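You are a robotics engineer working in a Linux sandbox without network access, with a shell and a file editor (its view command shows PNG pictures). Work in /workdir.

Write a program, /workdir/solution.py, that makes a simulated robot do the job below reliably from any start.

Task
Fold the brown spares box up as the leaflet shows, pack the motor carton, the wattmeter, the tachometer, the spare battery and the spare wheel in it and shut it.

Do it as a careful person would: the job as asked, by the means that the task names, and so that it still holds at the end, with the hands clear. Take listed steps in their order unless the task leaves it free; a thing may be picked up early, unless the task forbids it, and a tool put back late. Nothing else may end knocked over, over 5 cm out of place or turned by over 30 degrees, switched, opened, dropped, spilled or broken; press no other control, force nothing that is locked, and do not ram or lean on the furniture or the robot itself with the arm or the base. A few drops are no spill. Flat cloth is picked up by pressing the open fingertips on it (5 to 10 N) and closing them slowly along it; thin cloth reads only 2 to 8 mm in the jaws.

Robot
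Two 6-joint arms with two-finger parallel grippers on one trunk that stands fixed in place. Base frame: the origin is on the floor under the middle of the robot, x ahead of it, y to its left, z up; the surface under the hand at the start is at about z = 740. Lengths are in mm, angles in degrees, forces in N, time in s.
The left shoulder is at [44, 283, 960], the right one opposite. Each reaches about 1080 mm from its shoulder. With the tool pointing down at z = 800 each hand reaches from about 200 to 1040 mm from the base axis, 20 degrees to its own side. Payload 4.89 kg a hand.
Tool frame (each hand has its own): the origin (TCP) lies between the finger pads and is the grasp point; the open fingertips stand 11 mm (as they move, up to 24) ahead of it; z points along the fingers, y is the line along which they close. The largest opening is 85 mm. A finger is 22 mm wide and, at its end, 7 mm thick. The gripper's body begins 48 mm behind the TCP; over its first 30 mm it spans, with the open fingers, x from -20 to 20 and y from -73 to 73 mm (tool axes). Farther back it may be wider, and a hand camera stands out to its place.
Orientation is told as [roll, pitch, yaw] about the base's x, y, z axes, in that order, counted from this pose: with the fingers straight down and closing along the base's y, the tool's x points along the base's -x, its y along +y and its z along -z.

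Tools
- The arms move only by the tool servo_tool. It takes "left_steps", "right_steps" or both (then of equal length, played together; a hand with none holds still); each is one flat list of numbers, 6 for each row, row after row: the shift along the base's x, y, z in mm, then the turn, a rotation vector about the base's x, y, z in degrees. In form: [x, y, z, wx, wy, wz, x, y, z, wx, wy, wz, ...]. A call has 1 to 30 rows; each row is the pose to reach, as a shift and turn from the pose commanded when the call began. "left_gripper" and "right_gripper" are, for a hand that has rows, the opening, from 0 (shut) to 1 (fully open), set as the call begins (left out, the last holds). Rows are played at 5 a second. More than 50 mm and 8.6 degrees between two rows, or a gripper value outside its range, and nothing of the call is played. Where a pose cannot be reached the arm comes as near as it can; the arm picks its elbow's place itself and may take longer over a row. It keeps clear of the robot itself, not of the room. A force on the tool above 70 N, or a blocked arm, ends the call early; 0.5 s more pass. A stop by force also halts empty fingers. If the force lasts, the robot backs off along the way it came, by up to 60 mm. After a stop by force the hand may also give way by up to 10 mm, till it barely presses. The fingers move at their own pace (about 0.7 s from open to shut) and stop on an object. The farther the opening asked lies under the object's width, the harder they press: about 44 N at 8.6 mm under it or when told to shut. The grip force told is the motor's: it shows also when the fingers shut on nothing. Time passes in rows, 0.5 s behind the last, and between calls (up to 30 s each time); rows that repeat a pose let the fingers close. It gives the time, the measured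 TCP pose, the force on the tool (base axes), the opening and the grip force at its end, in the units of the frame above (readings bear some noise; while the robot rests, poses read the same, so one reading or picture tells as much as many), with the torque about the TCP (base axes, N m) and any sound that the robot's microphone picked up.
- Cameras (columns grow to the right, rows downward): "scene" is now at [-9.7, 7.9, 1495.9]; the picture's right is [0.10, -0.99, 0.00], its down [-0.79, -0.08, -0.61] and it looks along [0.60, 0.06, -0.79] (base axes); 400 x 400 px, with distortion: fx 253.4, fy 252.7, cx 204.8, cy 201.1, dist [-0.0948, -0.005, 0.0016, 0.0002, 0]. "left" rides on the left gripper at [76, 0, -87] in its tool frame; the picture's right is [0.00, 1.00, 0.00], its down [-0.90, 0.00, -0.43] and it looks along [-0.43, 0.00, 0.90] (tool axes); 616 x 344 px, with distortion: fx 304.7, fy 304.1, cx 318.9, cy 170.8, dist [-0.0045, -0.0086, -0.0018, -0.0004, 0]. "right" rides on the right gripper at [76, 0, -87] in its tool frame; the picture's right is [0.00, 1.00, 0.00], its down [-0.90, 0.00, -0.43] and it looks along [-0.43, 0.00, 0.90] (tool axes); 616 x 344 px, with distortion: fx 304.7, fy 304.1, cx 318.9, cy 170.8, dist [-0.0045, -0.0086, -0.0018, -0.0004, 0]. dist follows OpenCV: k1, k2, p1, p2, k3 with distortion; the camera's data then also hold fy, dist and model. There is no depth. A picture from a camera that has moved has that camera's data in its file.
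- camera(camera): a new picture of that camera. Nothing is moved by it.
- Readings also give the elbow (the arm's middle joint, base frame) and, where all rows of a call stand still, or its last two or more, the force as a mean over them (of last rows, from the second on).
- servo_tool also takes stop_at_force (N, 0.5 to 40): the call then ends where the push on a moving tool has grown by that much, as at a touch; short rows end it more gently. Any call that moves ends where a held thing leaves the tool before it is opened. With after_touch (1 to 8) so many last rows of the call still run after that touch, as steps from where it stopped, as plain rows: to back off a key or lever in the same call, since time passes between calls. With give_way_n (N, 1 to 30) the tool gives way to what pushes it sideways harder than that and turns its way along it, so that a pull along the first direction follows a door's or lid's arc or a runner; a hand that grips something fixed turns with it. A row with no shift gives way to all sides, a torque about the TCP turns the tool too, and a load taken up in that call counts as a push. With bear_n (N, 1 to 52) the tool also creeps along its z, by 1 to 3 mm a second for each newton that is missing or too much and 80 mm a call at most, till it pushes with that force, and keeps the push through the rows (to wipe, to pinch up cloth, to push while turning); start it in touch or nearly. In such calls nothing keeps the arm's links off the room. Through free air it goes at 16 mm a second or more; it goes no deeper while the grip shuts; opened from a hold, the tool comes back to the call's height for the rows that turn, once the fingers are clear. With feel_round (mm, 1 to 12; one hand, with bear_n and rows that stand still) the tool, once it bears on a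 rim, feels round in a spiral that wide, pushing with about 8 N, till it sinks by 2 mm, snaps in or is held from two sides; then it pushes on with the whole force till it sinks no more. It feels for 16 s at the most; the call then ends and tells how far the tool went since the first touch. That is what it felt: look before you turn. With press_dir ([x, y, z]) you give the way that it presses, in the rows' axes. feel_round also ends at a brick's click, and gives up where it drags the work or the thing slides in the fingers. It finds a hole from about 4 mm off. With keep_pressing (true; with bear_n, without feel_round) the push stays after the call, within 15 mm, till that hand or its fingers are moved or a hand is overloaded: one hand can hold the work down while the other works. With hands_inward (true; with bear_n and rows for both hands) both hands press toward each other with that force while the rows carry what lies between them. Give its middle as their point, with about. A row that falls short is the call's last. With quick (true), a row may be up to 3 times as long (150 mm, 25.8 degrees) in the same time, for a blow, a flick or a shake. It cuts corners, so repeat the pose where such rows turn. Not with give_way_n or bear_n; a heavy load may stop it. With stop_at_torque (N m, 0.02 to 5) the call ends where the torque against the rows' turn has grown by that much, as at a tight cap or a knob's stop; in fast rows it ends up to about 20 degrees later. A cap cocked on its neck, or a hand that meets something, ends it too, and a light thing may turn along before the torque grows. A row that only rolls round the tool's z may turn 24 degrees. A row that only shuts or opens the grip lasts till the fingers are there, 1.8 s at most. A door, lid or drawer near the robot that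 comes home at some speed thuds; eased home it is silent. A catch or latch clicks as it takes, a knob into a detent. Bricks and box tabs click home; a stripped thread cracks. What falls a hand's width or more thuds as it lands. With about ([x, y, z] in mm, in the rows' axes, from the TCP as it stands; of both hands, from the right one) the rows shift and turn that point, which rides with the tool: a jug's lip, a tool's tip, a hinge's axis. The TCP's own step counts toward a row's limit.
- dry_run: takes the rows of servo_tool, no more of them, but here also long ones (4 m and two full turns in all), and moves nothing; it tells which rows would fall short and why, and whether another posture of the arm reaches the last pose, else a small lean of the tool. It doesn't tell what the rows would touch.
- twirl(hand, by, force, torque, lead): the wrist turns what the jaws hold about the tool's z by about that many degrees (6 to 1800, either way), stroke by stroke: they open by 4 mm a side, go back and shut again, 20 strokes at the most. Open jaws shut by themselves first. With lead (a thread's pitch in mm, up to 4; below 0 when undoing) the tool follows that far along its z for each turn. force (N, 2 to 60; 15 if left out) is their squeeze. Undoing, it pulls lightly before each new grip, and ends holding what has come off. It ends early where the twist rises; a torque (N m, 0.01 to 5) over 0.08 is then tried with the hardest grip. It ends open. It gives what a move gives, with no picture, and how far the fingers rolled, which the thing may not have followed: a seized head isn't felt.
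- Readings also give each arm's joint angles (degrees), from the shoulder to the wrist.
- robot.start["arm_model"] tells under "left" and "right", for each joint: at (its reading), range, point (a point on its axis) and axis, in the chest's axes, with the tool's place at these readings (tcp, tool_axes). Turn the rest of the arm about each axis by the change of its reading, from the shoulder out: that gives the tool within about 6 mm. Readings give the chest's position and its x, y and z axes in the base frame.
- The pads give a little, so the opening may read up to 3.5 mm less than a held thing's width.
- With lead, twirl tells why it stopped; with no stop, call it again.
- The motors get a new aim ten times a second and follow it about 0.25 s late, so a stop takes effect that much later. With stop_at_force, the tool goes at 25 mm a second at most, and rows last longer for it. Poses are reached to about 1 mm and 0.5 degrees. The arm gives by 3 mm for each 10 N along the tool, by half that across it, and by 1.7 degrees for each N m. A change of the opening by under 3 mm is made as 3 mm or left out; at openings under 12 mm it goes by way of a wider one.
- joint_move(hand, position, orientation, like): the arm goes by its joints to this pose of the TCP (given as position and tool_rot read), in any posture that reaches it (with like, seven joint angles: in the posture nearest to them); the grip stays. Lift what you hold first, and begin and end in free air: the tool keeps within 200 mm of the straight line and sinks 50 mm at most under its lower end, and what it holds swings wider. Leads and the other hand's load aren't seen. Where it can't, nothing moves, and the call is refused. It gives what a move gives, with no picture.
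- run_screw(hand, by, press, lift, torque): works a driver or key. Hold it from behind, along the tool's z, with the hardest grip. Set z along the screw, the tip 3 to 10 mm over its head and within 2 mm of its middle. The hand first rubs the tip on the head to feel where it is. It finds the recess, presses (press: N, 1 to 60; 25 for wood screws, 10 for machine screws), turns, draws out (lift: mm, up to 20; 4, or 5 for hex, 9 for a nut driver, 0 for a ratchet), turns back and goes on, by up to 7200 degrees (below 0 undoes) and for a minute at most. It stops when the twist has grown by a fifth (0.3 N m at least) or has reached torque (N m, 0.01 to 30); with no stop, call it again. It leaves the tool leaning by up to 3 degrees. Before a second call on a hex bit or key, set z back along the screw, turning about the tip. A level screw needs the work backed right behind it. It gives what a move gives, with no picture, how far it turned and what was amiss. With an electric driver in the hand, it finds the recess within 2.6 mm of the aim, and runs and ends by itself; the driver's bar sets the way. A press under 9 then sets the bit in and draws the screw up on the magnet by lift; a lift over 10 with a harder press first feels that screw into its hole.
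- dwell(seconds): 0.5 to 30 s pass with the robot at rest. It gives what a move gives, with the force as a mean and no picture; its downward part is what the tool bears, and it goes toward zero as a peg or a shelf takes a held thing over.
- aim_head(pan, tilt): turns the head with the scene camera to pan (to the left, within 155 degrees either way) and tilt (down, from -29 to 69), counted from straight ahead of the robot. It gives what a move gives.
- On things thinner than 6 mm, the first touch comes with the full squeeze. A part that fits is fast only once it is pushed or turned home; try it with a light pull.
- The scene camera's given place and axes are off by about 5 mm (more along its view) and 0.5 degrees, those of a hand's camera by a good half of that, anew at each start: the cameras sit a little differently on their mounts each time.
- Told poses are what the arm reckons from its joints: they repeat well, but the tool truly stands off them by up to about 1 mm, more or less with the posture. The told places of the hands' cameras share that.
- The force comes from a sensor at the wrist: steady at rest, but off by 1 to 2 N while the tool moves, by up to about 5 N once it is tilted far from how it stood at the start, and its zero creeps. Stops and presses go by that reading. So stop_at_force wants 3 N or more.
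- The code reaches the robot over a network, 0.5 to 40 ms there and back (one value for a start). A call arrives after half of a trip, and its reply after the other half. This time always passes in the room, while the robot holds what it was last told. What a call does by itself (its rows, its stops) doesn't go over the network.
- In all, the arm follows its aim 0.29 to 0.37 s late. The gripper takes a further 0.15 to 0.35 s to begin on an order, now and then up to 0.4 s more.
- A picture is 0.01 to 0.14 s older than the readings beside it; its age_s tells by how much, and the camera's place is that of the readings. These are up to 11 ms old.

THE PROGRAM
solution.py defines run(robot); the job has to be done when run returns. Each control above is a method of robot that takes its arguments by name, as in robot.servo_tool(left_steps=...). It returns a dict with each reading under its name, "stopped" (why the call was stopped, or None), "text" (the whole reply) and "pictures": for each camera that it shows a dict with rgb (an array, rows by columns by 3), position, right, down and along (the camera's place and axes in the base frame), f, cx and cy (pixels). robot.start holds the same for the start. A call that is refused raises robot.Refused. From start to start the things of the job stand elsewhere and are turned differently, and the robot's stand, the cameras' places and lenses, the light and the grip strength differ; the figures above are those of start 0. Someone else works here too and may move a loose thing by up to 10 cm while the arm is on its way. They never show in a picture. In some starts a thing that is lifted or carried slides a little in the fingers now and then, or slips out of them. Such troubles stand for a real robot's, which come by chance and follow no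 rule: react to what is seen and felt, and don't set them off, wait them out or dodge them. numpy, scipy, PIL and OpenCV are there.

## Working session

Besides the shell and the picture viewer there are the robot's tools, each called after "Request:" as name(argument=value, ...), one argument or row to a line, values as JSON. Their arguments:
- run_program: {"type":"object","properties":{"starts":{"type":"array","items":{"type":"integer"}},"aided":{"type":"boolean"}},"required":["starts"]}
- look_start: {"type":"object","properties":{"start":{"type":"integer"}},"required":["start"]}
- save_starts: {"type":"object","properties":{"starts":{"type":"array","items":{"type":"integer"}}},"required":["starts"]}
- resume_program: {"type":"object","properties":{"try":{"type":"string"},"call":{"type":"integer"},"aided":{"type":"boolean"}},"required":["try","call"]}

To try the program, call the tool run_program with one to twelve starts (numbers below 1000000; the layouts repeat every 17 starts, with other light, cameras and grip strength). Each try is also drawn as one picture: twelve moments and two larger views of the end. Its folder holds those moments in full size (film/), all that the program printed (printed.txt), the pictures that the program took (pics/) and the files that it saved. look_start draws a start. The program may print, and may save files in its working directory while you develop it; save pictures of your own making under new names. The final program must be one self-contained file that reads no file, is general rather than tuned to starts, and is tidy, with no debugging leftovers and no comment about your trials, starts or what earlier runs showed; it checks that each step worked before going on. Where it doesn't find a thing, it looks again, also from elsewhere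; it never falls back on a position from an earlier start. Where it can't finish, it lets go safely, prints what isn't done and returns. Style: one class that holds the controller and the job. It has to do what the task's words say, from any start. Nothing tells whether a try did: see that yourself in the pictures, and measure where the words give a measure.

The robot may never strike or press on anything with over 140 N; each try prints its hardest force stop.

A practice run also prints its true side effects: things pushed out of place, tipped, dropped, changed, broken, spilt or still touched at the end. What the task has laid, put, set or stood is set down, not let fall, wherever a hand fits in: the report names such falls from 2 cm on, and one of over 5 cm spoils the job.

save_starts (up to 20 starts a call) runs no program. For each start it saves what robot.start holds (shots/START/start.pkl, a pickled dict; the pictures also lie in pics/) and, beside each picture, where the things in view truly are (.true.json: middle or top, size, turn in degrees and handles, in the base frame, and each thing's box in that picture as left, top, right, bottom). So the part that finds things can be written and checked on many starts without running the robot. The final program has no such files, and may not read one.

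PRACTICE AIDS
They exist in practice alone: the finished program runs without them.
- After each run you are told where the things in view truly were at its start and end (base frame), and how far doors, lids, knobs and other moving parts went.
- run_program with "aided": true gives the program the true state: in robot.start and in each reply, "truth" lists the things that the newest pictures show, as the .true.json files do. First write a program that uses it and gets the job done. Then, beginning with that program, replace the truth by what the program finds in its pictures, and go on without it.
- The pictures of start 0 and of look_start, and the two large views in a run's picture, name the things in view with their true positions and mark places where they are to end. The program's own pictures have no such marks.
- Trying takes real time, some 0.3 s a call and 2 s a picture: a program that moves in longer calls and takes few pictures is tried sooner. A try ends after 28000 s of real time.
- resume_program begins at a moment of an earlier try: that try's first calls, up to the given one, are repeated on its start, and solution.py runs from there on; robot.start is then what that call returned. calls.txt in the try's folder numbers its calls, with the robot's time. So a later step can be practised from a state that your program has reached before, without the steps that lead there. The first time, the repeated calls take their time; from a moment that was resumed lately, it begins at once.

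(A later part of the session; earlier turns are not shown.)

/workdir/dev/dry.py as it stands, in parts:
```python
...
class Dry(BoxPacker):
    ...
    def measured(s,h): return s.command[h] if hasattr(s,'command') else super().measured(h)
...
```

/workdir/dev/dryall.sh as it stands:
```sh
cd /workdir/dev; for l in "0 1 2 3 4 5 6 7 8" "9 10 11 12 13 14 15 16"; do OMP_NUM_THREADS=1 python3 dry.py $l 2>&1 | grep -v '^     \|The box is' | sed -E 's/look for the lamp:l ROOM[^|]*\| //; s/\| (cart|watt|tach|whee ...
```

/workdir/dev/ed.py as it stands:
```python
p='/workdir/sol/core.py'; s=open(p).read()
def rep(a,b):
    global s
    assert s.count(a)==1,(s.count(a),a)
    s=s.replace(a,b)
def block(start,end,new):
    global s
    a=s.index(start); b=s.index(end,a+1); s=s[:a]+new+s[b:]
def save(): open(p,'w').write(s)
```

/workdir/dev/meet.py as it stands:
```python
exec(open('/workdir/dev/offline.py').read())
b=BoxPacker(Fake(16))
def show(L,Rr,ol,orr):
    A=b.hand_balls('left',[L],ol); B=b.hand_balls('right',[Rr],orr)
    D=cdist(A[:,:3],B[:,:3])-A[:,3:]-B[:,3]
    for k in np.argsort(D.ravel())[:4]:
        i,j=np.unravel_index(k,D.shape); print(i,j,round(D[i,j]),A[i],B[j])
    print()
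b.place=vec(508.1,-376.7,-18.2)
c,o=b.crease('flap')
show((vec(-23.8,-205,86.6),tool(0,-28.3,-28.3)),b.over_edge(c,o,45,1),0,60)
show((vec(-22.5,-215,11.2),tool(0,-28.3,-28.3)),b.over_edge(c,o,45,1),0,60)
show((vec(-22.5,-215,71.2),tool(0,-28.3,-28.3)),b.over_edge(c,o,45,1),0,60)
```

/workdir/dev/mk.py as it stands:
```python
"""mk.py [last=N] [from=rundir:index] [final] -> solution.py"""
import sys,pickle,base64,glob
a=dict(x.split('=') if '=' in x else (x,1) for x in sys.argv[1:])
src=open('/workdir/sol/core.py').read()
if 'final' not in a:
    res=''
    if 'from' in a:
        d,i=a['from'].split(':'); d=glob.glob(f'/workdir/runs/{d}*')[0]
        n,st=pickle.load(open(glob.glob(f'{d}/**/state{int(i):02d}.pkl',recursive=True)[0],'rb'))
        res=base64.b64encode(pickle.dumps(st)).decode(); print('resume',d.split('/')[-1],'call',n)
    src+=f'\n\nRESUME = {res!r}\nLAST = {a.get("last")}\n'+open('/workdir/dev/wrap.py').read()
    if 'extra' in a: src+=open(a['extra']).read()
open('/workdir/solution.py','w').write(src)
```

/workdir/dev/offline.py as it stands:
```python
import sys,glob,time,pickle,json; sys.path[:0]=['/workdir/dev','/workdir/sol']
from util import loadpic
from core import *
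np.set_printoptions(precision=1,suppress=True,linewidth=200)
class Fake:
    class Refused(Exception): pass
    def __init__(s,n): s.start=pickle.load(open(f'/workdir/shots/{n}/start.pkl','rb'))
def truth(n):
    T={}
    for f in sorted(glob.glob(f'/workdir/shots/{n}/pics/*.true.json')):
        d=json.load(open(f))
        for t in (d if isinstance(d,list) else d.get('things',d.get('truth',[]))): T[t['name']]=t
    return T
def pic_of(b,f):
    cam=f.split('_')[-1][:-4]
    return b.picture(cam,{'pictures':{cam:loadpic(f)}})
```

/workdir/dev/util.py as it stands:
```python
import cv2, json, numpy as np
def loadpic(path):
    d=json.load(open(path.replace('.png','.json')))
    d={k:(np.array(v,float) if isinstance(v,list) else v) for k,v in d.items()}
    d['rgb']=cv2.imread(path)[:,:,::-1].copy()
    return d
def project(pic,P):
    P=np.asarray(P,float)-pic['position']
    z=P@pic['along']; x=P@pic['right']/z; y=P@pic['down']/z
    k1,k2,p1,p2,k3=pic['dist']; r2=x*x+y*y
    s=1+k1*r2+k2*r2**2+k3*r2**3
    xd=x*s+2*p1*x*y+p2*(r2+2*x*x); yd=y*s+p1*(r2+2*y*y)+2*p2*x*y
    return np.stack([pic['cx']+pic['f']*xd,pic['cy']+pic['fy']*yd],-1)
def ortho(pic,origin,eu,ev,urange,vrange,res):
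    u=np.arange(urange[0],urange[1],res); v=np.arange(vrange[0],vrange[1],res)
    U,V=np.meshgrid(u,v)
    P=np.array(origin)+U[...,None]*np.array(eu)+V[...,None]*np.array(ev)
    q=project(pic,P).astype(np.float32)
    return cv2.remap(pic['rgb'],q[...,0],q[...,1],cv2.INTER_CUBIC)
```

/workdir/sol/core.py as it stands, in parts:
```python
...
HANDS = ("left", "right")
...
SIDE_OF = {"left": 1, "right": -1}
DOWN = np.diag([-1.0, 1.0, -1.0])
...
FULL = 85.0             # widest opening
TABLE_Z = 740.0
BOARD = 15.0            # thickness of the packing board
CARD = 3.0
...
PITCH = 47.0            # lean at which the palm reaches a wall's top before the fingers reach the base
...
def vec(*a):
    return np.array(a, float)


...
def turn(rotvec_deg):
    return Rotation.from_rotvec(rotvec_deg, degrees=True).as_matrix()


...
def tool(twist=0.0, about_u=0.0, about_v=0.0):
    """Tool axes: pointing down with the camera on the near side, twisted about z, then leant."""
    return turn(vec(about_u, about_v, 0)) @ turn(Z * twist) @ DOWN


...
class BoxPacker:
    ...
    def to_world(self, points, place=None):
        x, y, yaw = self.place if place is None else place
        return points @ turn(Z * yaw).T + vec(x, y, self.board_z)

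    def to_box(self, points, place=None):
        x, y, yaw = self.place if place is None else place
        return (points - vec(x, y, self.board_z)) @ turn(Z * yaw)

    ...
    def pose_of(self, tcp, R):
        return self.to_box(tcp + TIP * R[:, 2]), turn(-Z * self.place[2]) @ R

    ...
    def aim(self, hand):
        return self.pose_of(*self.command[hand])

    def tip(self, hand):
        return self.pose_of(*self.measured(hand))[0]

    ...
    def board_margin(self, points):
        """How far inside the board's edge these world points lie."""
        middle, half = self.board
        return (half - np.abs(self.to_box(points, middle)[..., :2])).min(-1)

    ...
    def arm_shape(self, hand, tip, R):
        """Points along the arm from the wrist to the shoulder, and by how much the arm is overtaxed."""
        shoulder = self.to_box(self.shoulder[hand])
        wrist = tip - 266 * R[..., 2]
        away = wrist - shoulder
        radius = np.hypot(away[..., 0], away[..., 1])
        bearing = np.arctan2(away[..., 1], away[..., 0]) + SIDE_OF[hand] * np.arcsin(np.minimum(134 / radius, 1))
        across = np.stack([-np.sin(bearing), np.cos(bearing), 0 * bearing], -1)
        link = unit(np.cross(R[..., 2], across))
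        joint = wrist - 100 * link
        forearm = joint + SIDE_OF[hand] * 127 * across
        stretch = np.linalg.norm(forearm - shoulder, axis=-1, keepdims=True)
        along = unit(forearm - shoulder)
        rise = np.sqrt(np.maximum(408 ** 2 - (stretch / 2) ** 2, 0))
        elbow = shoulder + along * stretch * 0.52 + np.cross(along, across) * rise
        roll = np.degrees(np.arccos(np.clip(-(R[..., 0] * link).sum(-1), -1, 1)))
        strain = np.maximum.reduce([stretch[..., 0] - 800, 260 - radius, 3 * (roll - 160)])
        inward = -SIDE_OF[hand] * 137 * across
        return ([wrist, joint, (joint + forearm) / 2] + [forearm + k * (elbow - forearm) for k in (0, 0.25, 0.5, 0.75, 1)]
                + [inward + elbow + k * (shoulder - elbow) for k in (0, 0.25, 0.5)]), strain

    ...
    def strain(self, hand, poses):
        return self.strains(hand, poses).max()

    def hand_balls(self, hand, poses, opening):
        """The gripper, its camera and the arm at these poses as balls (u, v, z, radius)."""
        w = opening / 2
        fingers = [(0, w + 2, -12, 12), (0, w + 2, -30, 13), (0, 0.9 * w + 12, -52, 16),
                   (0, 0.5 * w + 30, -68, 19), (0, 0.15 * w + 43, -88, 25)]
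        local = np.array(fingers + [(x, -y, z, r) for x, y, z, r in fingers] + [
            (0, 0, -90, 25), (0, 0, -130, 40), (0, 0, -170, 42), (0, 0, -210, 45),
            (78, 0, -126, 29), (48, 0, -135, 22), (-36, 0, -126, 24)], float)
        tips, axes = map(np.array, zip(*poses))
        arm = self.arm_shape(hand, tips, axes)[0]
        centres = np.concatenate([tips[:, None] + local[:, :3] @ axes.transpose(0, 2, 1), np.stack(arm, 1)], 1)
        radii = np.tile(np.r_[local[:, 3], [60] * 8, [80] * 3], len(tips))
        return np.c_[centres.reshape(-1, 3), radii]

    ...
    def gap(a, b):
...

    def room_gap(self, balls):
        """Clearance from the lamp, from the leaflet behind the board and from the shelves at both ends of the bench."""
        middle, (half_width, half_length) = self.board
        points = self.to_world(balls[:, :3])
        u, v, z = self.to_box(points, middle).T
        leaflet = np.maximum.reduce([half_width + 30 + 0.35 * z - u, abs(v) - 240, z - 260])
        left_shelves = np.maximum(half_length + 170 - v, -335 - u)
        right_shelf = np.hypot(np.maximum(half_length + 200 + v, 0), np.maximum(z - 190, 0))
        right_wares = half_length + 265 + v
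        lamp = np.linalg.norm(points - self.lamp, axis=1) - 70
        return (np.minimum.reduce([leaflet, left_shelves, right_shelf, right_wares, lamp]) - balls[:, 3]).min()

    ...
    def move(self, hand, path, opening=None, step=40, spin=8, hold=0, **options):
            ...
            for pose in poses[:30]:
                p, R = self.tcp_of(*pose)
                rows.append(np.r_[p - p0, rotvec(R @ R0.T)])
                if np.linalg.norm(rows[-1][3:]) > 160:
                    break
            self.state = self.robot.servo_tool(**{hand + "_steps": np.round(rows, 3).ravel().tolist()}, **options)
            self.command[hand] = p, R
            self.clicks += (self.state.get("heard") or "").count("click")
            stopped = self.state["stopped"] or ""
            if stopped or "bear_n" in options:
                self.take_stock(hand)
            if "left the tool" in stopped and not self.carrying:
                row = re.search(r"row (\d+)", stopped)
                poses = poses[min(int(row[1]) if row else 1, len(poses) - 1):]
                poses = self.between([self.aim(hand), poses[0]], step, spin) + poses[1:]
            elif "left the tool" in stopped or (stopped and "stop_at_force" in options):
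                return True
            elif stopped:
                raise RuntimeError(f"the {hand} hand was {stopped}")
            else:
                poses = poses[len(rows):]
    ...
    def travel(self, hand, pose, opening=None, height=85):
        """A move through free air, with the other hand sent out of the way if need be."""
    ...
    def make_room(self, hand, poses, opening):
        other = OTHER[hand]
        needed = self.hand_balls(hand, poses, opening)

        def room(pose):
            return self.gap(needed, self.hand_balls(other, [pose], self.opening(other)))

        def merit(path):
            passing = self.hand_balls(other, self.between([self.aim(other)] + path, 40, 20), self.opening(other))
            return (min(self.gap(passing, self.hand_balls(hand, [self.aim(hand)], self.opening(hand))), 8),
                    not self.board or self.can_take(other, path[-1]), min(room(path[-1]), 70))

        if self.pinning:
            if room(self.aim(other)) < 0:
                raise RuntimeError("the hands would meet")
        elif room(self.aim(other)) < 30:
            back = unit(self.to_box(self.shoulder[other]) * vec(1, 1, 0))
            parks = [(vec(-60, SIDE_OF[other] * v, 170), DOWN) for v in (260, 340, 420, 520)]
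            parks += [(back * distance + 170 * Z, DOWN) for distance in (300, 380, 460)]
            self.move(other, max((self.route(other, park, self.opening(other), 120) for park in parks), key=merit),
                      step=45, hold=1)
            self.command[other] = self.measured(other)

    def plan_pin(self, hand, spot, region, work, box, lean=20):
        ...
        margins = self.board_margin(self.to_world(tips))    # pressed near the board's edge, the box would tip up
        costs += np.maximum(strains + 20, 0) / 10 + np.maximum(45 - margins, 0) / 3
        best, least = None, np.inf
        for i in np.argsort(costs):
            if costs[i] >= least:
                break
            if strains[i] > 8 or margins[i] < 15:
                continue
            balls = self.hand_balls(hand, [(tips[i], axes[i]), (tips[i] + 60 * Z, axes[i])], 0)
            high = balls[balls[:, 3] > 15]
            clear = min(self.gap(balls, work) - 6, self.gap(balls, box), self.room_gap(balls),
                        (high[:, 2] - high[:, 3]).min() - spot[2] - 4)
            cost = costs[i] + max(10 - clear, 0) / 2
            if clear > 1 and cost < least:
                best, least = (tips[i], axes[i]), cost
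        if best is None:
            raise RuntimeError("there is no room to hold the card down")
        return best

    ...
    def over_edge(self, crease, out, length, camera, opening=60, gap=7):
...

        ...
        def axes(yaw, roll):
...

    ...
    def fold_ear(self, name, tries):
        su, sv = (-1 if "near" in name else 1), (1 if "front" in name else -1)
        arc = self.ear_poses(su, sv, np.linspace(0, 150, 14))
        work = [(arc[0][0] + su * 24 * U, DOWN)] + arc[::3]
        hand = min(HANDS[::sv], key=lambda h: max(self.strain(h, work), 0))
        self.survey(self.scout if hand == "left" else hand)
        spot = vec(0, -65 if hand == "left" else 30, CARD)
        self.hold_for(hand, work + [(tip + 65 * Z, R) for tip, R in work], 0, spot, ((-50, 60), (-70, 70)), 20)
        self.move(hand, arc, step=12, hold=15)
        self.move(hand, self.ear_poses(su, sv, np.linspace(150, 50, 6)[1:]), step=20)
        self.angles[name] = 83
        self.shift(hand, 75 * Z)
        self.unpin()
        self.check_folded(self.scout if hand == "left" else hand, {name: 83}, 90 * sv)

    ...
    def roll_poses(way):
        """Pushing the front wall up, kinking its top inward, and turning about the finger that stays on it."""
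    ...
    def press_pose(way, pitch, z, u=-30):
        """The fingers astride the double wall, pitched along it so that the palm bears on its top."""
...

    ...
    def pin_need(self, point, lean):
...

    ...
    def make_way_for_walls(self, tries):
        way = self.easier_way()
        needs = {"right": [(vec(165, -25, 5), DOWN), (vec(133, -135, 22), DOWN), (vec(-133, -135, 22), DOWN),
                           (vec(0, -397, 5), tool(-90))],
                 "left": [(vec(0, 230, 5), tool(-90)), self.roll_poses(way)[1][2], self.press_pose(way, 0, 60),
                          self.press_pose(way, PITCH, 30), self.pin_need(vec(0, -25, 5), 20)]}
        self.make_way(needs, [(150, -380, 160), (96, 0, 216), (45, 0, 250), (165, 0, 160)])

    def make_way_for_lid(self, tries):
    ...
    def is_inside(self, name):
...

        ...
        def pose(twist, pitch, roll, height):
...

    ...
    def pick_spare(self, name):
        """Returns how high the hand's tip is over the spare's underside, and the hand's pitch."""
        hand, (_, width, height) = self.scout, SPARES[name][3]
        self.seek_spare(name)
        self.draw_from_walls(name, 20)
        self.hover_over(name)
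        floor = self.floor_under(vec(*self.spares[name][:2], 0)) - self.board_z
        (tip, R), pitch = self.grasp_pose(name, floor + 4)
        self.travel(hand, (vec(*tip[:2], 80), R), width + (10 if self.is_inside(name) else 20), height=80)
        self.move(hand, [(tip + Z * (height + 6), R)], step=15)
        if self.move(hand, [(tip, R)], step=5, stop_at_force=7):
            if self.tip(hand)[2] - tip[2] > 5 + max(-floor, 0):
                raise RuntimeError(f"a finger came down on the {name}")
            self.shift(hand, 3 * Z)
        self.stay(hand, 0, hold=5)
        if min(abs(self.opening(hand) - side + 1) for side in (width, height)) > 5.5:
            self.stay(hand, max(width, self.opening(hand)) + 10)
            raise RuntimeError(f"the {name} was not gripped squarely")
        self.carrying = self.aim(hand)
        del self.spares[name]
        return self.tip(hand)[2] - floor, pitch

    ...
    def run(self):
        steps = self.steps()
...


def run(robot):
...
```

```bash
cd /workdir; cat >> dev/meet.py <<'E'
def dense(h,pose):
    pts,_=b.arm_shape(h,*pose); sh=b.to_box(b.shoulder[h])
    e=pts[8]; s=e+4*(pts[9]-pts[8]); 
    return {'upper':np.linspace(e,s,40),'fore':np.linspace(pts[3],pts[7],40),'w1':np.linspace(pts[3],pts[1],10),'w2':np.linspace(pts[1],pts[0],10),'w3':np.linspace(pts[0],pose[0]-150*pose[1][:,2],10),'sh':np.linspace(s,sh,10),'base':np.linspace(sh,sh-160*Z,10),'elb':np.linspace(e,pts[7],10)}
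def show2(L,Rr):
    A,B=dense('left',L),dense('right',Rr)
    print(sorted((round(cdist(A[a],B[c]).min()),a,c) for a in A for c in B)[:4])
show2((vec(-23.8,-205,86.6),tool(0,-28.3,-28.3)),b.over_edge(c,o,45,1))
show2((vec(-23.7,-204.8,103.6),tool(0,-28.3,-28.3)),(vec(0,-396,110),b.over_edge(c,o,45,1)[1]))
b.place=vec(470,-579,-45)
show((vec(-424,177.5,169.8),DOWN),(vec(-91.9,355.8,20.3),tool(-90)),0,62)
show2((vec(-424,177.5,169.8),DOWN),(vec(-91.9,355.8,20.3),tool(-90)))
E
python3 dev/meet.py | tail -9; grep -h "would meet\|other arm" runs/04*/log.txt runs/050*/log.txt | cut -c1-170 | head -20
```

```text
[(126, 'w1', 'upper'), (126, 'w2', 'upper'), (130, 'w1', 'sh'), (130, 'w2', 'sh')]
[(128, 'w1', 'upper'), (128, 'w2', 'upper'), (134, 'w1', 'sh'), (134, 'w2', 'sh')]
17 26 11 [-424.   177.5  435.8   60. ] [-398.    33.2  472.7   80. ]
17 25 35 [-424.   177.5  435.8   60. ] [-363.    72.4  562.    80. ]
13 26 49 [-424.   177.5  379.8   45. ] [-398.    33.2  472.7   80. ]
17 27 51 [-424.   177.5  435.8   60. ] [-433.    -6.1  383.4   80. ]

[(151, 'w2', 'upper'), (151, 'w3', 'upper'), (175, 'w2', 'elb'), (175, 'w3', 'elb')]
 43  97.9 hover_over     R tip[122.2 164.7 105.9] F[-0.1  0.1 -0.2] o85.1 right hand out of reach, approached as far as the arm can: row 12 (row 12: the arm would meet th
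 44  99.9 hover_over     R tip[122.2 164.5 105.9] F[-0.1  0.1 -0.3] o85.1 right hand out of reach, approached as far as the arm can: row 2 (row 2: the arm would meet the 
 45 102.0 hover_over     R tip[122.2 164.5 105.9] F[-0.1  0.4 -0.2] o85.1 right hand out of reach, approached as far as the arm can: row 2 (row 2: the arm would meet the 
 46 104.0 hover_over     R tip[122.2 164.5 105.9] F[-0.1  0.1 -0.3] o85.1 right hand out of reach, approached as far as the arm can: row 2 (row 2: the arm would meet the 
 98 215.5 pick_spare     R tip[-91.9 355.8  20.3] F[0.4 0.1 0.3] o62.2 right hand out of reach, approached as far as the arm can: row 3 (row 3: the arm would meet the oth
328 726.1 pin            L tip[ -23.8 -205.    86.6] F[-0.3 -1.  -0.3] o0.0 left hand out of reach, approached as far as the arm can: row 12 (row 12: the arm would meet t
330 728.4 lift_clear     L tip[ -23.7 -204.8  103.6] F[-0.4 -1.2 -1.1] o0.0 left hand out of reach, approached as far as the arm can: row 1 (row 1: the arm would meet the
331 729.3 make_room      L tip[ -23.6 -204.6  105.4] F[-0.4 -1.  -1.6] o0.0 left hand out of reach, approached as far as the arm can: row 1 (row 1: the arm would meet the
!!!! RuntimeError('the right hand was stopped in row 10 (left hand): the force on the tool passed its limit at 93 N (the readings are from after the stop) (hand on the ot
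337 746.1 pin            L tip[ -24.8 -202.6   86.9] F[-0.3 -1.1 -1.2] o0.0 left hand out of reach, approached as far as the arm can: row 12 (row 12: the arm would meet t
339 748.4 lift_clear     L tip[ -24.6 -202.5  106. ] F[-0.2 -1.  -1.7] o0.0 left hand out of reach, approached as far as the arm can: row 1 (row 1: the arm would meet the
340 749.3 make_room      L tip[ -24.4 -202.5  107.1] F[ 0.2 -1.1 -1.5] o0.0 left hand out of reach, approached as far as the arm can: row 1 (row 1: the arm would meet the
!!!! RuntimeError('the right hand was stopped in row 10 (left hand): the force on the tool passed its limit at 84 N (the readings are from after the stop) (hand on the ot
```

```bash
cd /workdir; python3 - <<'E'
exec(open('/workdir/dev/ed.py').read())
rep("""        rise = np.sqrt(np.maximum(408 ** 2 - (stretch / 2) ** 2, 0))
        elbow = shoulder + along * stretch * 0.52 + np.cross(along, across) * rise
""","""        run = np.minimum((425 ** 2 - 392 ** 2 + stretch ** 2) / (2 * stretch), 425)
        elbow = shoulder + along * run + np.cross(along, across) * np.sqrt(425 ** 2 - run ** 2)
""")
save()
E
python3 dev/meet.py | tail -9; cat > /tmp/e.py <<'E'
exec(open('/workdir/dev/offline.py').read())
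for n in (0,3,16):
    b=BoxPacker(Fake(n))
    for h in HANDS:
        pts,_=b.arm_shape(h,*b.aim(h)); print(n,h,b.to_world(pts[7])-b.state[h+'_elbow'], b.to_world(pts[8]+4*(pts[9]-pts[8]))-b.state['chest position']-b.state['arm_model'][h]['point'][1])
E
python3 /tmp/e.py; grep -l "hover_over.*would meet" runs/04*/log.txt
```

```text
[(125, 'w1', 'upper'), (125, 'w2', 'upper'), (130, 'w1', 'sh'), (130, 'w2', 'sh')]
[(127, 'w1', 'upper'), (127, 'w2', 'upper'), (134, 'w1', 'sh'), (134, 'w2', 'sh')]
17 26 5 [-424.   177.5  435.8   60. ] [-390.    42.1  474.6   80. ]
17 25 34 [-424.   177.5  435.8   60. ] [-352.2   84.3  564.6   80. ]
13 26 44 [-424.   177.5  379.8   45. ] [-390.    42.1  474.6   80. ]
17 27 45 [-424.   177.5  435.8   60. ] [-427.7   -0.1  384.7   80. ]

[(145, 'w2', 'upper'), (145, 'w3', 'upper'), (174, 'w2', 'elb'), (174, 'w3', 'elb')]
0 left [ 0.9  3.  -0.1] [ 0.1  1.  -0. ]
0 right [ 0.1 -3.8 -0. ] [ 0.1 -1.   0. ]
3 left [-0.3  3.4 -0.3] [-0.2  0.9  0. ]
3 right [ 0.1 -3.5 -0.2] [ 0.2 -1.   0. ]
16 left [1.6 2.7 0.4] [0.6 0.8 0. ]
16 right [-2.5 -2.  -0.2] [-0.8 -0.6  0. ]
runs/047_start16/log.txt
```

```bash
cd /workdir; grep -h "out of reach" runs/049*/log.txt runs/050*/log.txt runs/047*/log.txt | grep -v "would meet" | sed -E 's/\| .*//' | cut -c1-220 | head -20
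```

```text
(no output)
```

```bash
cd /workdir; python3 - <<'E'
exec(open('/workdir/dev/ed.py').read())
rep("""for k in (0, 0.25, 0.5)]), strain""","""for k in (0, 0.25, 0.5, 0.75, 1)]), strain""")
rep("""[60] * 8, [80] * 3], len(tips))""","""[60] * 8, [100] * 5], len(tips))""")
rep("""right_wares, lamp]) - balls[:, 3]).min()""","""right_wares, lamp]) - np.minimum(balls[:, 3], 80)).min()""")
rep("""            stopped = self.state["stopped"] or ""
""","""            stopped = self.state["stopped"] or ""
            if "out of reach" in self.state["text"] and np.linalg.norm(self.measured(hand)[0] - p) > 8:
                self.command[hand] = self.measured(hand)
                raise RuntimeError(f"the {hand} hand could not get to its goal")
""")
rep("""            balls = self.hand_balls(hand, [(tips[i], axes[i]), (tips[i] + 60 * Z, axes[i])], 0)
            high = balls[balls[:, 3] > 15]
            clear = min(self.gap(balls, work) - 6, self.gap(balls, box), self.room_gap(balls),
""","""            balls = self.hand_balls(hand, [(tips[i], axes[i]), (tips[i] + 60 * Z, axes[i])], 0)
            high = balls[balls[:, 3] > 15]
            lifted = self.hand_balls(hand, [(tips[i] + 95 * Z, axes[i])], 0)
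            clear = min(self.gap(balls, work) - 6, self.gap(lifted, work[work[:, 3] > 50]), self.gap(balls, box), self.room_gap(balls),
""")
save()
E
sed -i 's/i%28/i%30/' dev/dry.py
python3 dev/meet.py | head -4; bash dev/dryall.sh; cd dev; python3 dry.py 16
```

```text
18 29 -30 [-199.7  -30.7  226.    60. ] [-317.8  -81.8  204.9  100. ]
18 28 -18 [-199.7  -30.7  226.    60. ] [-291.  -105.9  304.8  100. ]
17 28 -11 [-144.8  -84.   290.3   60. ] [-291.  -105.9  304.8  100. ]
17 27 12 [-144.8  -84.   290.3   60. ] [-264.2 -130.   404.8  100. ]
0 | | stay | way1 | pack the spare battery:l ROOM -7 ball 17 [237. 245. 260.] 
1 | | stay | way1 
2 | | to[-55. -59.]+0 | stay | way-1 | to[-55.  46.]+0 
3 | | stay | way-1 | to[-19.  61.]+0 
4 | | to[-31.  16.]+0 | way1 | to[-55.  31.]+0 
5 | | to[-7. 16.]+0 | stay | way1 | to[-7. 76.]+0 
6 | | to[-55.  16.]+0 | stay | way1 | to[-55.  76.]+0 
7 | | to[-31. -29.]+0 | stay | fold the far front ear: there is no room to hold the card down | way-1 | to[-55.  61.]+0 
8 | | stay | way1 
9 | | to[-55. -29.]+0 | way-1 | to[-55.  16.]+0 
10 | | to[ 5. 31.]+0 | way1 | stay 
11 | | to[-55. -59.]+0 | stay | way-1 | to[-55.  61.]+0 
12 | | to[-19.   1.]+0 | way-1 | to[-19.  31.]+0 
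13 | | to[-55. -59.]+0 | stay | way-1 | to[-55.  61.]+0 
14 | | stay | way1 
15 | | to[-19. -14.]+0 | way-1 | to[-31.  31.]+0 
16 | | to[-115.  181.]+27 | make way for the walls:r gap -11 | make way for the walls:r gap -19 | make way for the walls:l gap -19 | make way for the walls:r gap -7 | aside[ 111. -401.] | aside[   1. -401.] | aside[ -99. -401.] | fold the far front ear: there is no room to hold the card down | way-1 | to[-115.  211.]+27 
The box is folded, packed and shut.
16 | time 777 cpu 10 | to[-115.  181.]+27 | make way for the walls:r gap -11 | make way for the walls:r gap -19 | tach[-90   0   0] | make way for the walls:l gap -19 | make way for the walls:r gap -7 | aside[ 111. -401.] | batt[-4  0  0] | aside[   1. -401.] | whee[-60   0   0] | aside[ -99. -401.] | fold the far front ear: there is no room to hold the card down | way-1 | to[-115.  211.]+27 | cart[63 -5 -9] | watt[-117    0    0] | tach[-117    0    0] | batt[-117    0    0]
     l[ 0 85][  0 -28 -28] l[-30  65][  0 -28 -28] r[  0 -65][ 0 20  0] l[ 5 35][  0 -20   0] l[ 5 35][  0 -20   0] r[  0 -50][ 0 20  0] l[ -8 -22][-45 -20   0] l[  0 -25][  0 -20   0] l[   0 -189][-90 -39 -10] l[ -20 -180][-90 -39 -10] l[   0 -205][ 45 -35 -20] l[  0 -25][  0 -30   0]
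```

```bash
cd /workdir/dev; cat > /tmp/dbg.py <<'E'
import sys
src=open('/workdir/dev/dry.py').read().split('for n in map')[0]
exec(src)
old=BoxPacker.plan_pin
def pp(s,hand,spot,region,work,box,lean=20):
    try: return old(s,hand,spot,region,work,box,lean)
    except RuntimeError:
        print(s.cur,hand,spot,region)
        res=[]
        (u0,u1),(v0,v1)=region
        for u in np.linspace(u0,u1,5):
          for v in np.linspace(v0,v1,5):
            for tilt,swing,twist in itertools.product((20,30,40,50),range(-135,136,15),(0,90,-90)):
                R=tool(twist,*(turn(Z*swing)@U*-SIDE_OF[hand]*tilt)[:2]); t=vec(u,v,9)
                if s.strain(hand,[(t,R)])>8: continue
                balls=s.hand_balls(hand,[(t,R),(t+60*Z,R)],0); lifted=s.hand_balls(hand,[(t+95*Z,R)],0)
                high=balls[balls[:,3]>15]
                c=(s.gap(balls,work)-6,s.gap(lifted,work[work[:,3]>50]),s.gap(balls,box),s.room_gap(balls),(high[:,2]-high[:,3]).min()-7,s.board_margin(s.to_world(t))-14)
                D=cdist(balls[:,:3],work[:,:3])-balls[:,3:]-work[:,3]; i,j=np.unravel_index(D.argmin(),D.shape)
                res.append((min(c),u,v,tilt,swing,twist,np.round(c),i%30,j%30))
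        res.sort(key=lambda r:-r[0])
        for r in res[:4]: print(r)
        raise
BoxPacker.plan_pin=pp
for n in (7,16):
    b=Dry(n); b.pins=[]; b.run(); print(*b.pins)
E
python3 /tmp/dbg.py; grep -A1 "==== 7" ../runs/04[27]_start7/log.txt | head; grep "PIN" ../runs/042_start7/log.txt
```

```text
fold the far front ear left [ 0. 30.  3.] ((-50, 60), (-70, 70))
(np.float64(-0.7844109225040299), np.float64(5.0), np.float64(-70.0), 50, 60, 0, array([ 15.,  -0.,  -1., 204.,   2., 129.]), np.int64(17), np.int64(18))
(np.float64(-1.3195807629933256), np.float64(32.5), np.float64(-35.0), 50, 75, 90, array([  2.,  -1.,   7., 199.,   2., 154.]), np.int64(16), np.int64(14))
(np.float64(-1.3198380444870992), np.float64(5.0), np.float64(-35.0), 50, 60, 0, array([ -1.,  -0.,  -1., 199.,   2., 129.]), np.int64(4), np.int64(14))
(np.float64(-3.158911740614556), np.float64(32.5), np.float64(0.0), 50, 90, 90, array([ -1.,  -3.,   5., 200.,   1., 154.]), np.int64(16), np.int64(14))
The box is folded, packed and shut.
l[35 65][  0 -25   0] l[-30  65][  0 -25   0] r[  0 -65][ 0 20  0] l[ 0 30][  0 -20   0] l[ 0 30][  0 -20   0] r[  0 -50][ 0 20  0] l[ -8 -22][-45 -20   0] l[  0 -25][  0 -20   0] l[  10 -195][  0 -20   0] l[  -2 -189][  0 -20   0] l[   0 -235][  0 -30   0] l[  0 -25][  0 -30   0]
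fold the far front ear left [ 0. 30.  3.] ((-50, 60), (-70, 70))
(np.float64(0.9833349943734646), np.float64(32.5), np.float64(-70.0), 50, 75, 90, array([ 11.,   1.,   5., 221.,   2., 101.]), np.int64(20), np.int64(14))
(np.float64(0.6253985982993981), np.float64(32.5), np.float64(-35.0), 50, 90, 90, array([ 19.,   3.,   6., 229.,   1.,  85.]), np.int64(20), np.int64(14))
(np.float64(-0.9418410953638698), np.float64(5.0), np.float64(-70.0), 50, 60, 0, array([ 15.,  -1.,  -1., 211.,   2.,  76.]), np.int64(17), np.int64(18))
(np.float64(-1.3198380444870992), np.float64(5.0), np.float64(-35.0), 50, 60, 0, array([ -1.,  -1.,  -1., 205.,   2.,  60.]), np.int64(4), np.int64(14))
The box is folded, packed and shut.
l[ 0 85][  0 -28 -28] l[-30  65][  0 -28 -28] r[  0 -65][ 0 20  0] l[ 5 35][  0 -20   0] l[ 5 35][  0 -20   0] r[  0 -50][ 0 20  0] l[ -8 -22][-45 -20   0] l[  0 -25][  0 -20   0] l[   0 -189][-90 -39 -10] l[ -20 -180][-90 -39 -10] l[   0 -205][ 45 -35 -20] l[  0 -25][  0 -30   0]
==== 7 make room for the lid (call 143)
    PLACE [669.9 -82.7  -0. ] [-12.5  90.5]
    PIN left [35. 65.  6.] [  0. -25.  -0.] strain -108
    PIN left [-30.  65.   6.] [  0. -25.  -0.] strain -190
    PIN right [  0.  -65.    5.4] [ 0. 20. -0.] strain -286
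    PIN left [ 0.  30.   5.4] [  0. -20.  -0.] strain -131
    PIN right [  0.  -50.    5.4] [ 0. 20. -0.] strain -281
    PIN left [ -7.5 -22.5   7.4] [-45. -20.  -0.] strain -169
    PIN left [  0.  -25.    5.4] [  0. -20.  -0.] strain -162
    PIN left [  10.  -195.     5.4] [  0. -20.  -0.] strain -41
    PIN left [  -2.5 -188.8    5.4] [  0. -20.  -0.] strain -51
    PIN left [   0.  -215.     5.4] [  0. -20.  -0.] strain -28
    PIN left [  0.  -25.    5.4] [  0. -20.  -0.] strain -150
```

```bash
cd /workdir; python3 - <<'E'
exec(open('/workdir/dev/ed.py').read())
rep("""            lifted = self.hand_balls(hand, [(tips[i] + 95 * Z, axes[i])], 0)
            clear = min(self.gap(balls, work) - 6, self.gap(lifted, work[work[:, 3] > 50]), self.gap(balls, box), self.room_gap(balls),
                        (high[:, 2] - high[:, 3]).min() - spot[2] - 4)
""","""            lifted = self.hand_balls(hand, [(tips[i] + 95 * Z, axes[i])], 0)
            clear = min(self.gap(balls, work) - 6, self.gap(lifted, work[work[:, 3] >= UPPER_ARM]), self.gap(balls, box),
                        self.room_gap(balls), (high[:, 2] - high[:, 3]).min() - spot[2] - 4)
""")
rep("[100] * 5]","[UPPER_ARM] * 5]")
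rep("""TABLE_Z = 740.0
""","""UPPER_ARM = 100.0       # how far the other arm has to stay from its middle
TABLE_Z = 740.0
""")
rep("""        hand = min(HANDS[::sv], key=lambda h: max(self.strain(h, work), 0))""","""        hand = min(HANDS[::sv], key=lambda h: max(self.strain(h, work), 4))""")
rep("""                 "left": [(vec(0, 230, 5), tool(-90)), self.roll_poses(way)[1][2], self.press_pose(way, 0, 60),
                          self.press_pose(way, PITCH, 30), self.pin_need(vec(0, -25, 5), 20)]}
""","""                 "left": [(vec(0, 230, 5), tool(-90)), self.roll_poses(way)[1][2], self.press_pose(way, 0, 60),
                          self.press_pose(way, PITCH, 30), self.pin_need(vec(0, -25, 5), 20)]}
        needs[self.scout].append((vec(133, 135, 22), DOWN))
""")
save()
E
bash dev/dryall.sh; cd dev; python3 dry.py 7 16; VERB=1 python3 dry.py 16 | head -6 | cut -c1-600
```

```text
0 | | stay | way1 | pack the spare battery:l ROOM -7 ball 17 [237. 245. 260.] 
1 | | stay | way1 
2 | | to[-55. -59.]+0 | stay | way-1 | to[-55.  46.]+0 
3 | | stay | way-1 | to[-19.  61.]+0 
4 | | to[-31.  16.]+0 | way1 | to[-55.  31.]+0 
5 | | to[-7. 16.]+0 | stay | way1 | to[-7. 76.]+0 
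6 | | to[-55.  16.]+0 | stay | way1 | to[-55.  76.]+0 
7 | | to[-55. -14.]+0 | stay | way-1 | to[-55.  61.]+0 
8 | | stay | way1 
9 | | to[-55. -29.]+0 | way-1 | to[-55.  16.]+0 
10 | | to[ 5. 31.]+0 | way1 | stay 
11 | | to[-55. -59.]+0 | stay | way-1 | to[-55.  61.]+0 
12 | | to[-19.   1.]+0 | way-1 | to[-19.  31.]+0 
13 | | to[-67. -29.]+9 | stay | way-1 | to[-67.  46.]+9 
14 | | stay | way1 
15 | | to[-19. -14.]+0 | way-1 | to[-31.  31.]+0 
16 | | to[-115.  181.]+27 | make way for the walls:r gap -11 | make way for the walls:r gap -19 | make way for the walls:l gap -19 | make way for the walls:r gap -7 | aside[ 111. -401.] | aside[   1. -401.] | aside[ -99. -401.] | way-1 | to[-115.  211.]+27 
The box is folded, packed and shut.
7 | time 702 cpu 6 | look for the lamp:l ROOM -58 ball 20 [-221.  617.  478.] | to[-55. -14.]+0 | stay | way-1 | to[-55.  61.]+0 | cart[-90  32   0] | watt[-90   8   0] | tach[-90   8   0] | batt[0 0 0] | whee[-60   0   0]
     l[35 65][  0 -25   0] l[-30  65][  0 -25   0] r[  0 -65][ 0 20  0] r[  0 -65][ 0 20  0] l[ 0 30][  0 -20   0] l[ 0 30][  0 -20   0] r[  0 -50][ 0 20  0] l[ -8 -22][-45 -20   0] l[  0 -25][  0 -20   0] l[  10 -195][  0 -20   0] l[  -2 -189][  0 -20   0] l[   0 -235][  0 -30   0] l[  0 -25][  0 -30   0]
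The box is folded, packed and shut.
16 | time 804 cpu 9 | to[-115.  181.]+27 | make way for the walls:r gap -11 | make way for the walls:r gap -19 | tach[-90   0   0] | make way for the walls:l gap -19 | make way for the walls:r gap -7 | aside[ 111. -401.] | batt[-4  0  0] | aside[   1. -401.] | whee[-60   0   0] | aside[ -99. -401.] | way-1 | to[-115.  211.]+27 | cart[63 -5 -9] | watt[-117    0    0] | tach[-117    0    0] | batt[-117    0    0]
     l[ 0 85][  0 -28 -28] l[-30  65][  0 -28 -28] r[  0 -65][ 0 20  0] l[-22 -35][  0 -20 -35] l[ 5 35][  0 -19  -5] l[ 5 35][  0 -19  -5] r[  0 -50][ 0 20  0] l[ -8 -22][-45 -20   0] l[  0 -25][  0 -20   0] l[   0 -189][-90 -39 -10] l[ -20 -180][-90 -39 -10] l[   0 -205][ 45 -35 -20] l[  0 -25][  0 -30   0]
['make_way', 'set_aside', 'pick_spare', 'pick_spare', 'move'] right [-91. 353.  80.] [-90.   0.  -0.] [(array([-91., 353.,  31.]), array([-90.,   0.,  -0.]))] other [-424.  177.  170.] [ 0.  0. -0.]
['make_way', 'set_aside', 'pick_spare', 'pick_spare', 'move'] right [-91. 353.  31.] [-90.   0.  -0.] [(array([-91., 353.,   4.]), array([-90.,   0.,  -0.]))] other [-424.  177.  170.] [ 0.  0. -0.]
['set_aside', 'pick_spare', 'pick_spare', 'stay', 'move'] right [-91. 353.   4.] [-90.   0.  -0.] [(array([-91., 353.,   4.]), array([-90.,   0.,  -0.]))] other [-424.  177.  170.] [ 0.  0. -0.]
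['set_aside', 'carry', 'travel', 'make_room', 'move'] left [-424.  177.  170.] [ 0.  0. -0.] [(array([-424.,  177.,  170.]), array([ 0.,  0., -0.])), (array([-424.,  177.,  170.]), array([ 0.,  0., -0.])), (array([-424.,  177.,  170.]), array([ 0.,  0., -0.]))] other [-91. 353.   4.] [-90.   0.  -0.]
['make_way', 'set_aside', 'carry', 'travel', 'move'] right [-91. 353.   4.] [-90.   0.  -0.] [(array([-91., 353.,  80.]), array([-90.,   0.,  -0.])), (array([ 106., -443.,   80.]), array([-90.,   0.,  -0.])), (array([ 106., -443.,   80.]), array([-90.,   0.,  -0.]))] other [-424.  177.  170.] [ 0.  0. -0.]
The box is folded, packed and shut.
```

```bash
cd /workdir; python3 - <<'E'
exec(open('/workdir/dev/ed.py').read())
rep("(vec(133, 135, 22), DOWN))","(vec(120, 125, 22), DOWN))")
rep("""            parks += [(back * distance + 170 * Z, DOWN) for distance in (300, 380, 460)]
""","""            parks += [(back * distance + 170 * Z, DOWN) for distance in (300, 380, 460)] + [self.pose_of(*self.home[other])]
""")
rep("""        self.travel(hand, (vec(*tip[:2], 80), R), width + (10 if self.is_inside(name) else 20), height=80)
""","""        self.make_room(hand, [(tip, R)], FULL)
        self.travel(hand, (vec(*tip[:2], 80), R), width + (10 if self.is_inside(name) else 20), height=80)
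""")
save()
E
bash dev/dryall.sh | grep -E "^(7|13|16) "; cd dev; python3 dry.py 7 13 | grep '^     '; python3 dry.py 0 1 2 3 4 5 6 7 8 9 10 11 12 13 14 15 16| grep -o "^[0-9]* |\|lamp:l ROOM[^|]*" | tr '\n' ' '
```

```text
7 | | to[-55. -14.]+0 | stay | way-1 | to[-55.  61.]+0 
13 | | to[-55. -59.]+0 | stay | way-1 | to[-55.  61.]+0 
16 | | to[-115.  181.]+27 | aside[ 111. -401.] | aside[   1. -401.] | aside[ -99. -401.] | way-1 | to[-115.  211.]+27 
     l[35 65][  0 -25   0] l[-30  65][  0 -25   0] r[  0 -65][ 0 20  0] r[  0 -65][ 0 20  0] l[ 0 30][  0 -20   0] l[ 0 30][  0 -20   0] r[  0 -50][ 0 20  0] l[ -8 -22][-45 -20   0] l[  0 -25][  0 -20   0] l[  10 -195][  0 -20   0] l[  -2 -189][  0 -20   0] l[   0 -235][  0 -30   0] l[  0 -25][  0 -30   0]
     l[35 65][  0 -25   0] l[-30  65][  0 -25   0] r[  0 -65][ 0 20  0] r[  0 -65][ 0 20  0] l[ 0 30][  0 -20   0] l[ 0 30][  0 -20   0] r[  0 -50][ 0 20  0] l[ -8 -22][-45 -20   0] l[  0 -25][  0 -20   0] l[  10 -195][  0 -20   0] l[  -2 -189][  0 -20   0] l[   0 -235][ 45 -20   0] l[  0 -25][  0 -30   0]
0 | 1 | lamp:l ROOM -44 ball 20 [-319.  603.  480.]  2 | lamp:l ROOM -19 ball 20 [-376.  584.  556.]  3 | lamp:l ROOM -85 ball 20 [-176.  644.  502.]  4 | 5 | 6 | lamp:l ROOM -12 ball 20 [-257.  571.  562.]  7 | lamp:l ROOM -58 ball 20 [-221.  617.  478.]  8 | lamp:l ROOM -38 ball 20 [-84. 597. 478.]  9 | lamp:l ROOM -13 ball 20 [-344.  572.  492.]  10 | lamp:l ROOM -32 ball 20 [-285.  591.  576.]  11 | lamp:l ROOM -3 ball 20 [-392.  575.  484.]  12 | lamp:l ROOM -56 ball 20 [-119.  615.  580.]  13 | 14 | lamp:l ROOM -15 ball 20 [-243.  574.  550.]  15 | lamp:l ROOM -34 ball 20 [-334.  593.  566.]  16 | 
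```

```bash
cd /workdir; python3 dev/mk.py from=050_start16:17
```

```text
resume 050_start16 call 323
```

Request:
resume_program(
  try="050_start16",
  call=323,
  aided=true,
)

```text
start 16: the program ran to its end; ended at 1045 s after 143 calls; force stops 0; side effects: none; picture: runs/051_start16/film.png
truly, at the start (base frame, mm): brown spares box middle [470.0, -579.0, 756.0], turned 135.0 degrees; motor carton middle [783.0, -392.0, 766.0], turned -135.0 degrees; brown spares box inside top [468.0, -580.0, 758.0], turned 135.0 degrees; wattmeter middle [719.0, -329.0, 765.0], turned -135.0 degrees; tachometer middle [655.0, -265.0, 765.0], turned -135.0 degrees; spare battery middle [721.0, -535.0, 766.0], turned 131.0 degrees; spare wheel middle [593.0, -342.0, 763.0], turned -135.0 degrees; brown spares box back wall middle [383.0, -666.0, 756.0], turned to -0.0 degrees (shut 90.0, open 0.0); brown spares box right side middle [386.0, -495.0, 756.0], turned to 0.0 degrees (shut 90.0, open 0.0); brown spares box right back ear middle [300.0, -582.0, 756.0], turned to 0.0 degrees (shut 90.0, open 0.0); packing board middle [437.0, -605.0, 747.0], turned -135.0 degrees; brown spares box left side middle [553.0, -662.0, 756.0], turned to 0.0 degrees (shut 90.0, open 0.0); brown spares box left back ear middle [467.0, -749.0, 756.0], turned to 0.0 degrees (shut 90.0, open 0.0); brown spares box lid middle [299.0, -750.0, 756.0], turned to 0.0 degrees (shut 90.0, open 0.0); brown spares box front wall middle [557.0, -492.0, 756.0], turned to -0.0 degrees (shut 90.0, open 0.0); brown spares box right front ear middle [473.0, -409.0, 756.0], turned to -0.0 degrees (shut 90.0, open 0.0)
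truly, at the end (base frame, mm): motor carton middle [477.0, -330.0, 769.0], turned -19.0 degrees; brown spares box inside top [511.0, -379.0, 758.0], turned 162.0 degrees; wattmeter middle [551.0, -439.0, 768.0], turned -106.0 degrees; tachometer middle [441.0, -406.0, 768.0], turned -109.0 degrees; spare battery middle [497.0, -418.0, 769.0], turned 73.0 degrees; spare wheel middle [552.0, -345.0, 766.0], turned 166.0 degrees; brown spares box wall top middle [540.0, -288.0, 810.0], turned to 88.7 degrees (shut 90.0, open 0.0); brown spares box lid middle [510.0, -384.0, 808.0], turned to 93.2 degrees (shut 90.0, open 0.0); brown spares box front wall middle [541.0, -285.0, 783.0], turned to 89.5 degrees (shut 90.0, open 0.0); brown spares box inner wall middle [539.0, -292.0, 784.0], turned to 90.5 degrees (shut 90.0, open 0.0); brown spares box lid flap middle [538.0, -296.0, 784.0], turned to 86.6 degrees (shut 90.0, open 0.0); brown spares box right front ear middle [481.0, -269.0, 783.0], turned to 89.6 degrees (shut 90.0, open 0.0); brown spares box right lid wing middle [429.0, -355.0, 787.0], turned to 92.5 degrees (shut 90.0, open 0.0); brown spares box left lid wing middle [592.0, -407.0, 787.0], turned to 95.2 degrees (shut 90.0, open 0.0); brown spares box right side middle [424.0, -349.0, 783.0], turned to 89.7 degrees (shut 90.0, open 0.0); brown spares box left side middle [599.0, -405.0, 783.0], turned to 89.4 degrees (shut 90.0, open 0.0)
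truly, parts that move: brown spares box back wall turns from 90 (shut) to 0 (open) degrees: -0 at the start, -0.4 to 90.5 on the way, 35.4 at the end; brown spares box right side turns from 90 (shut) to 0 (open) degrees: 0 at the start, 0 to 146.7 on the way, 89.7 at the end; brown spares box right back ear turns from 90 (shut) to 0 (open) degrees: 0 at the start, -27.9 to 149.9 on the way, 85.5 at the end; brown spares box left side turns from 90 (shut) to 0 (open) degrees: 0 at the start, 0 to 147.2 on the way, 89.4 at the end; brown spares box left back ear turns from 90 (shut) to 0 (open) degrees: 0 at the start, -29.2 to 147 on the way, 84.7 at the end; brown spares box lid turns from 90 (shut) to 0 (open) degrees: 0 at the start, -0.1 to 93.2 on the way, 93.2 at the end; brown spares box front wall turns from 90 (shut) to 0 (open) degrees: -0 at the start, -0 to 93 on the way, 89.5 at the end; brown spares box right front ear turns from 90 (shut) to 0 (open) degrees: -0 at the start, -27.9 to 149.9 on the way, 89.6 at the end
The box is folded, packed and shut.
t=1045
```

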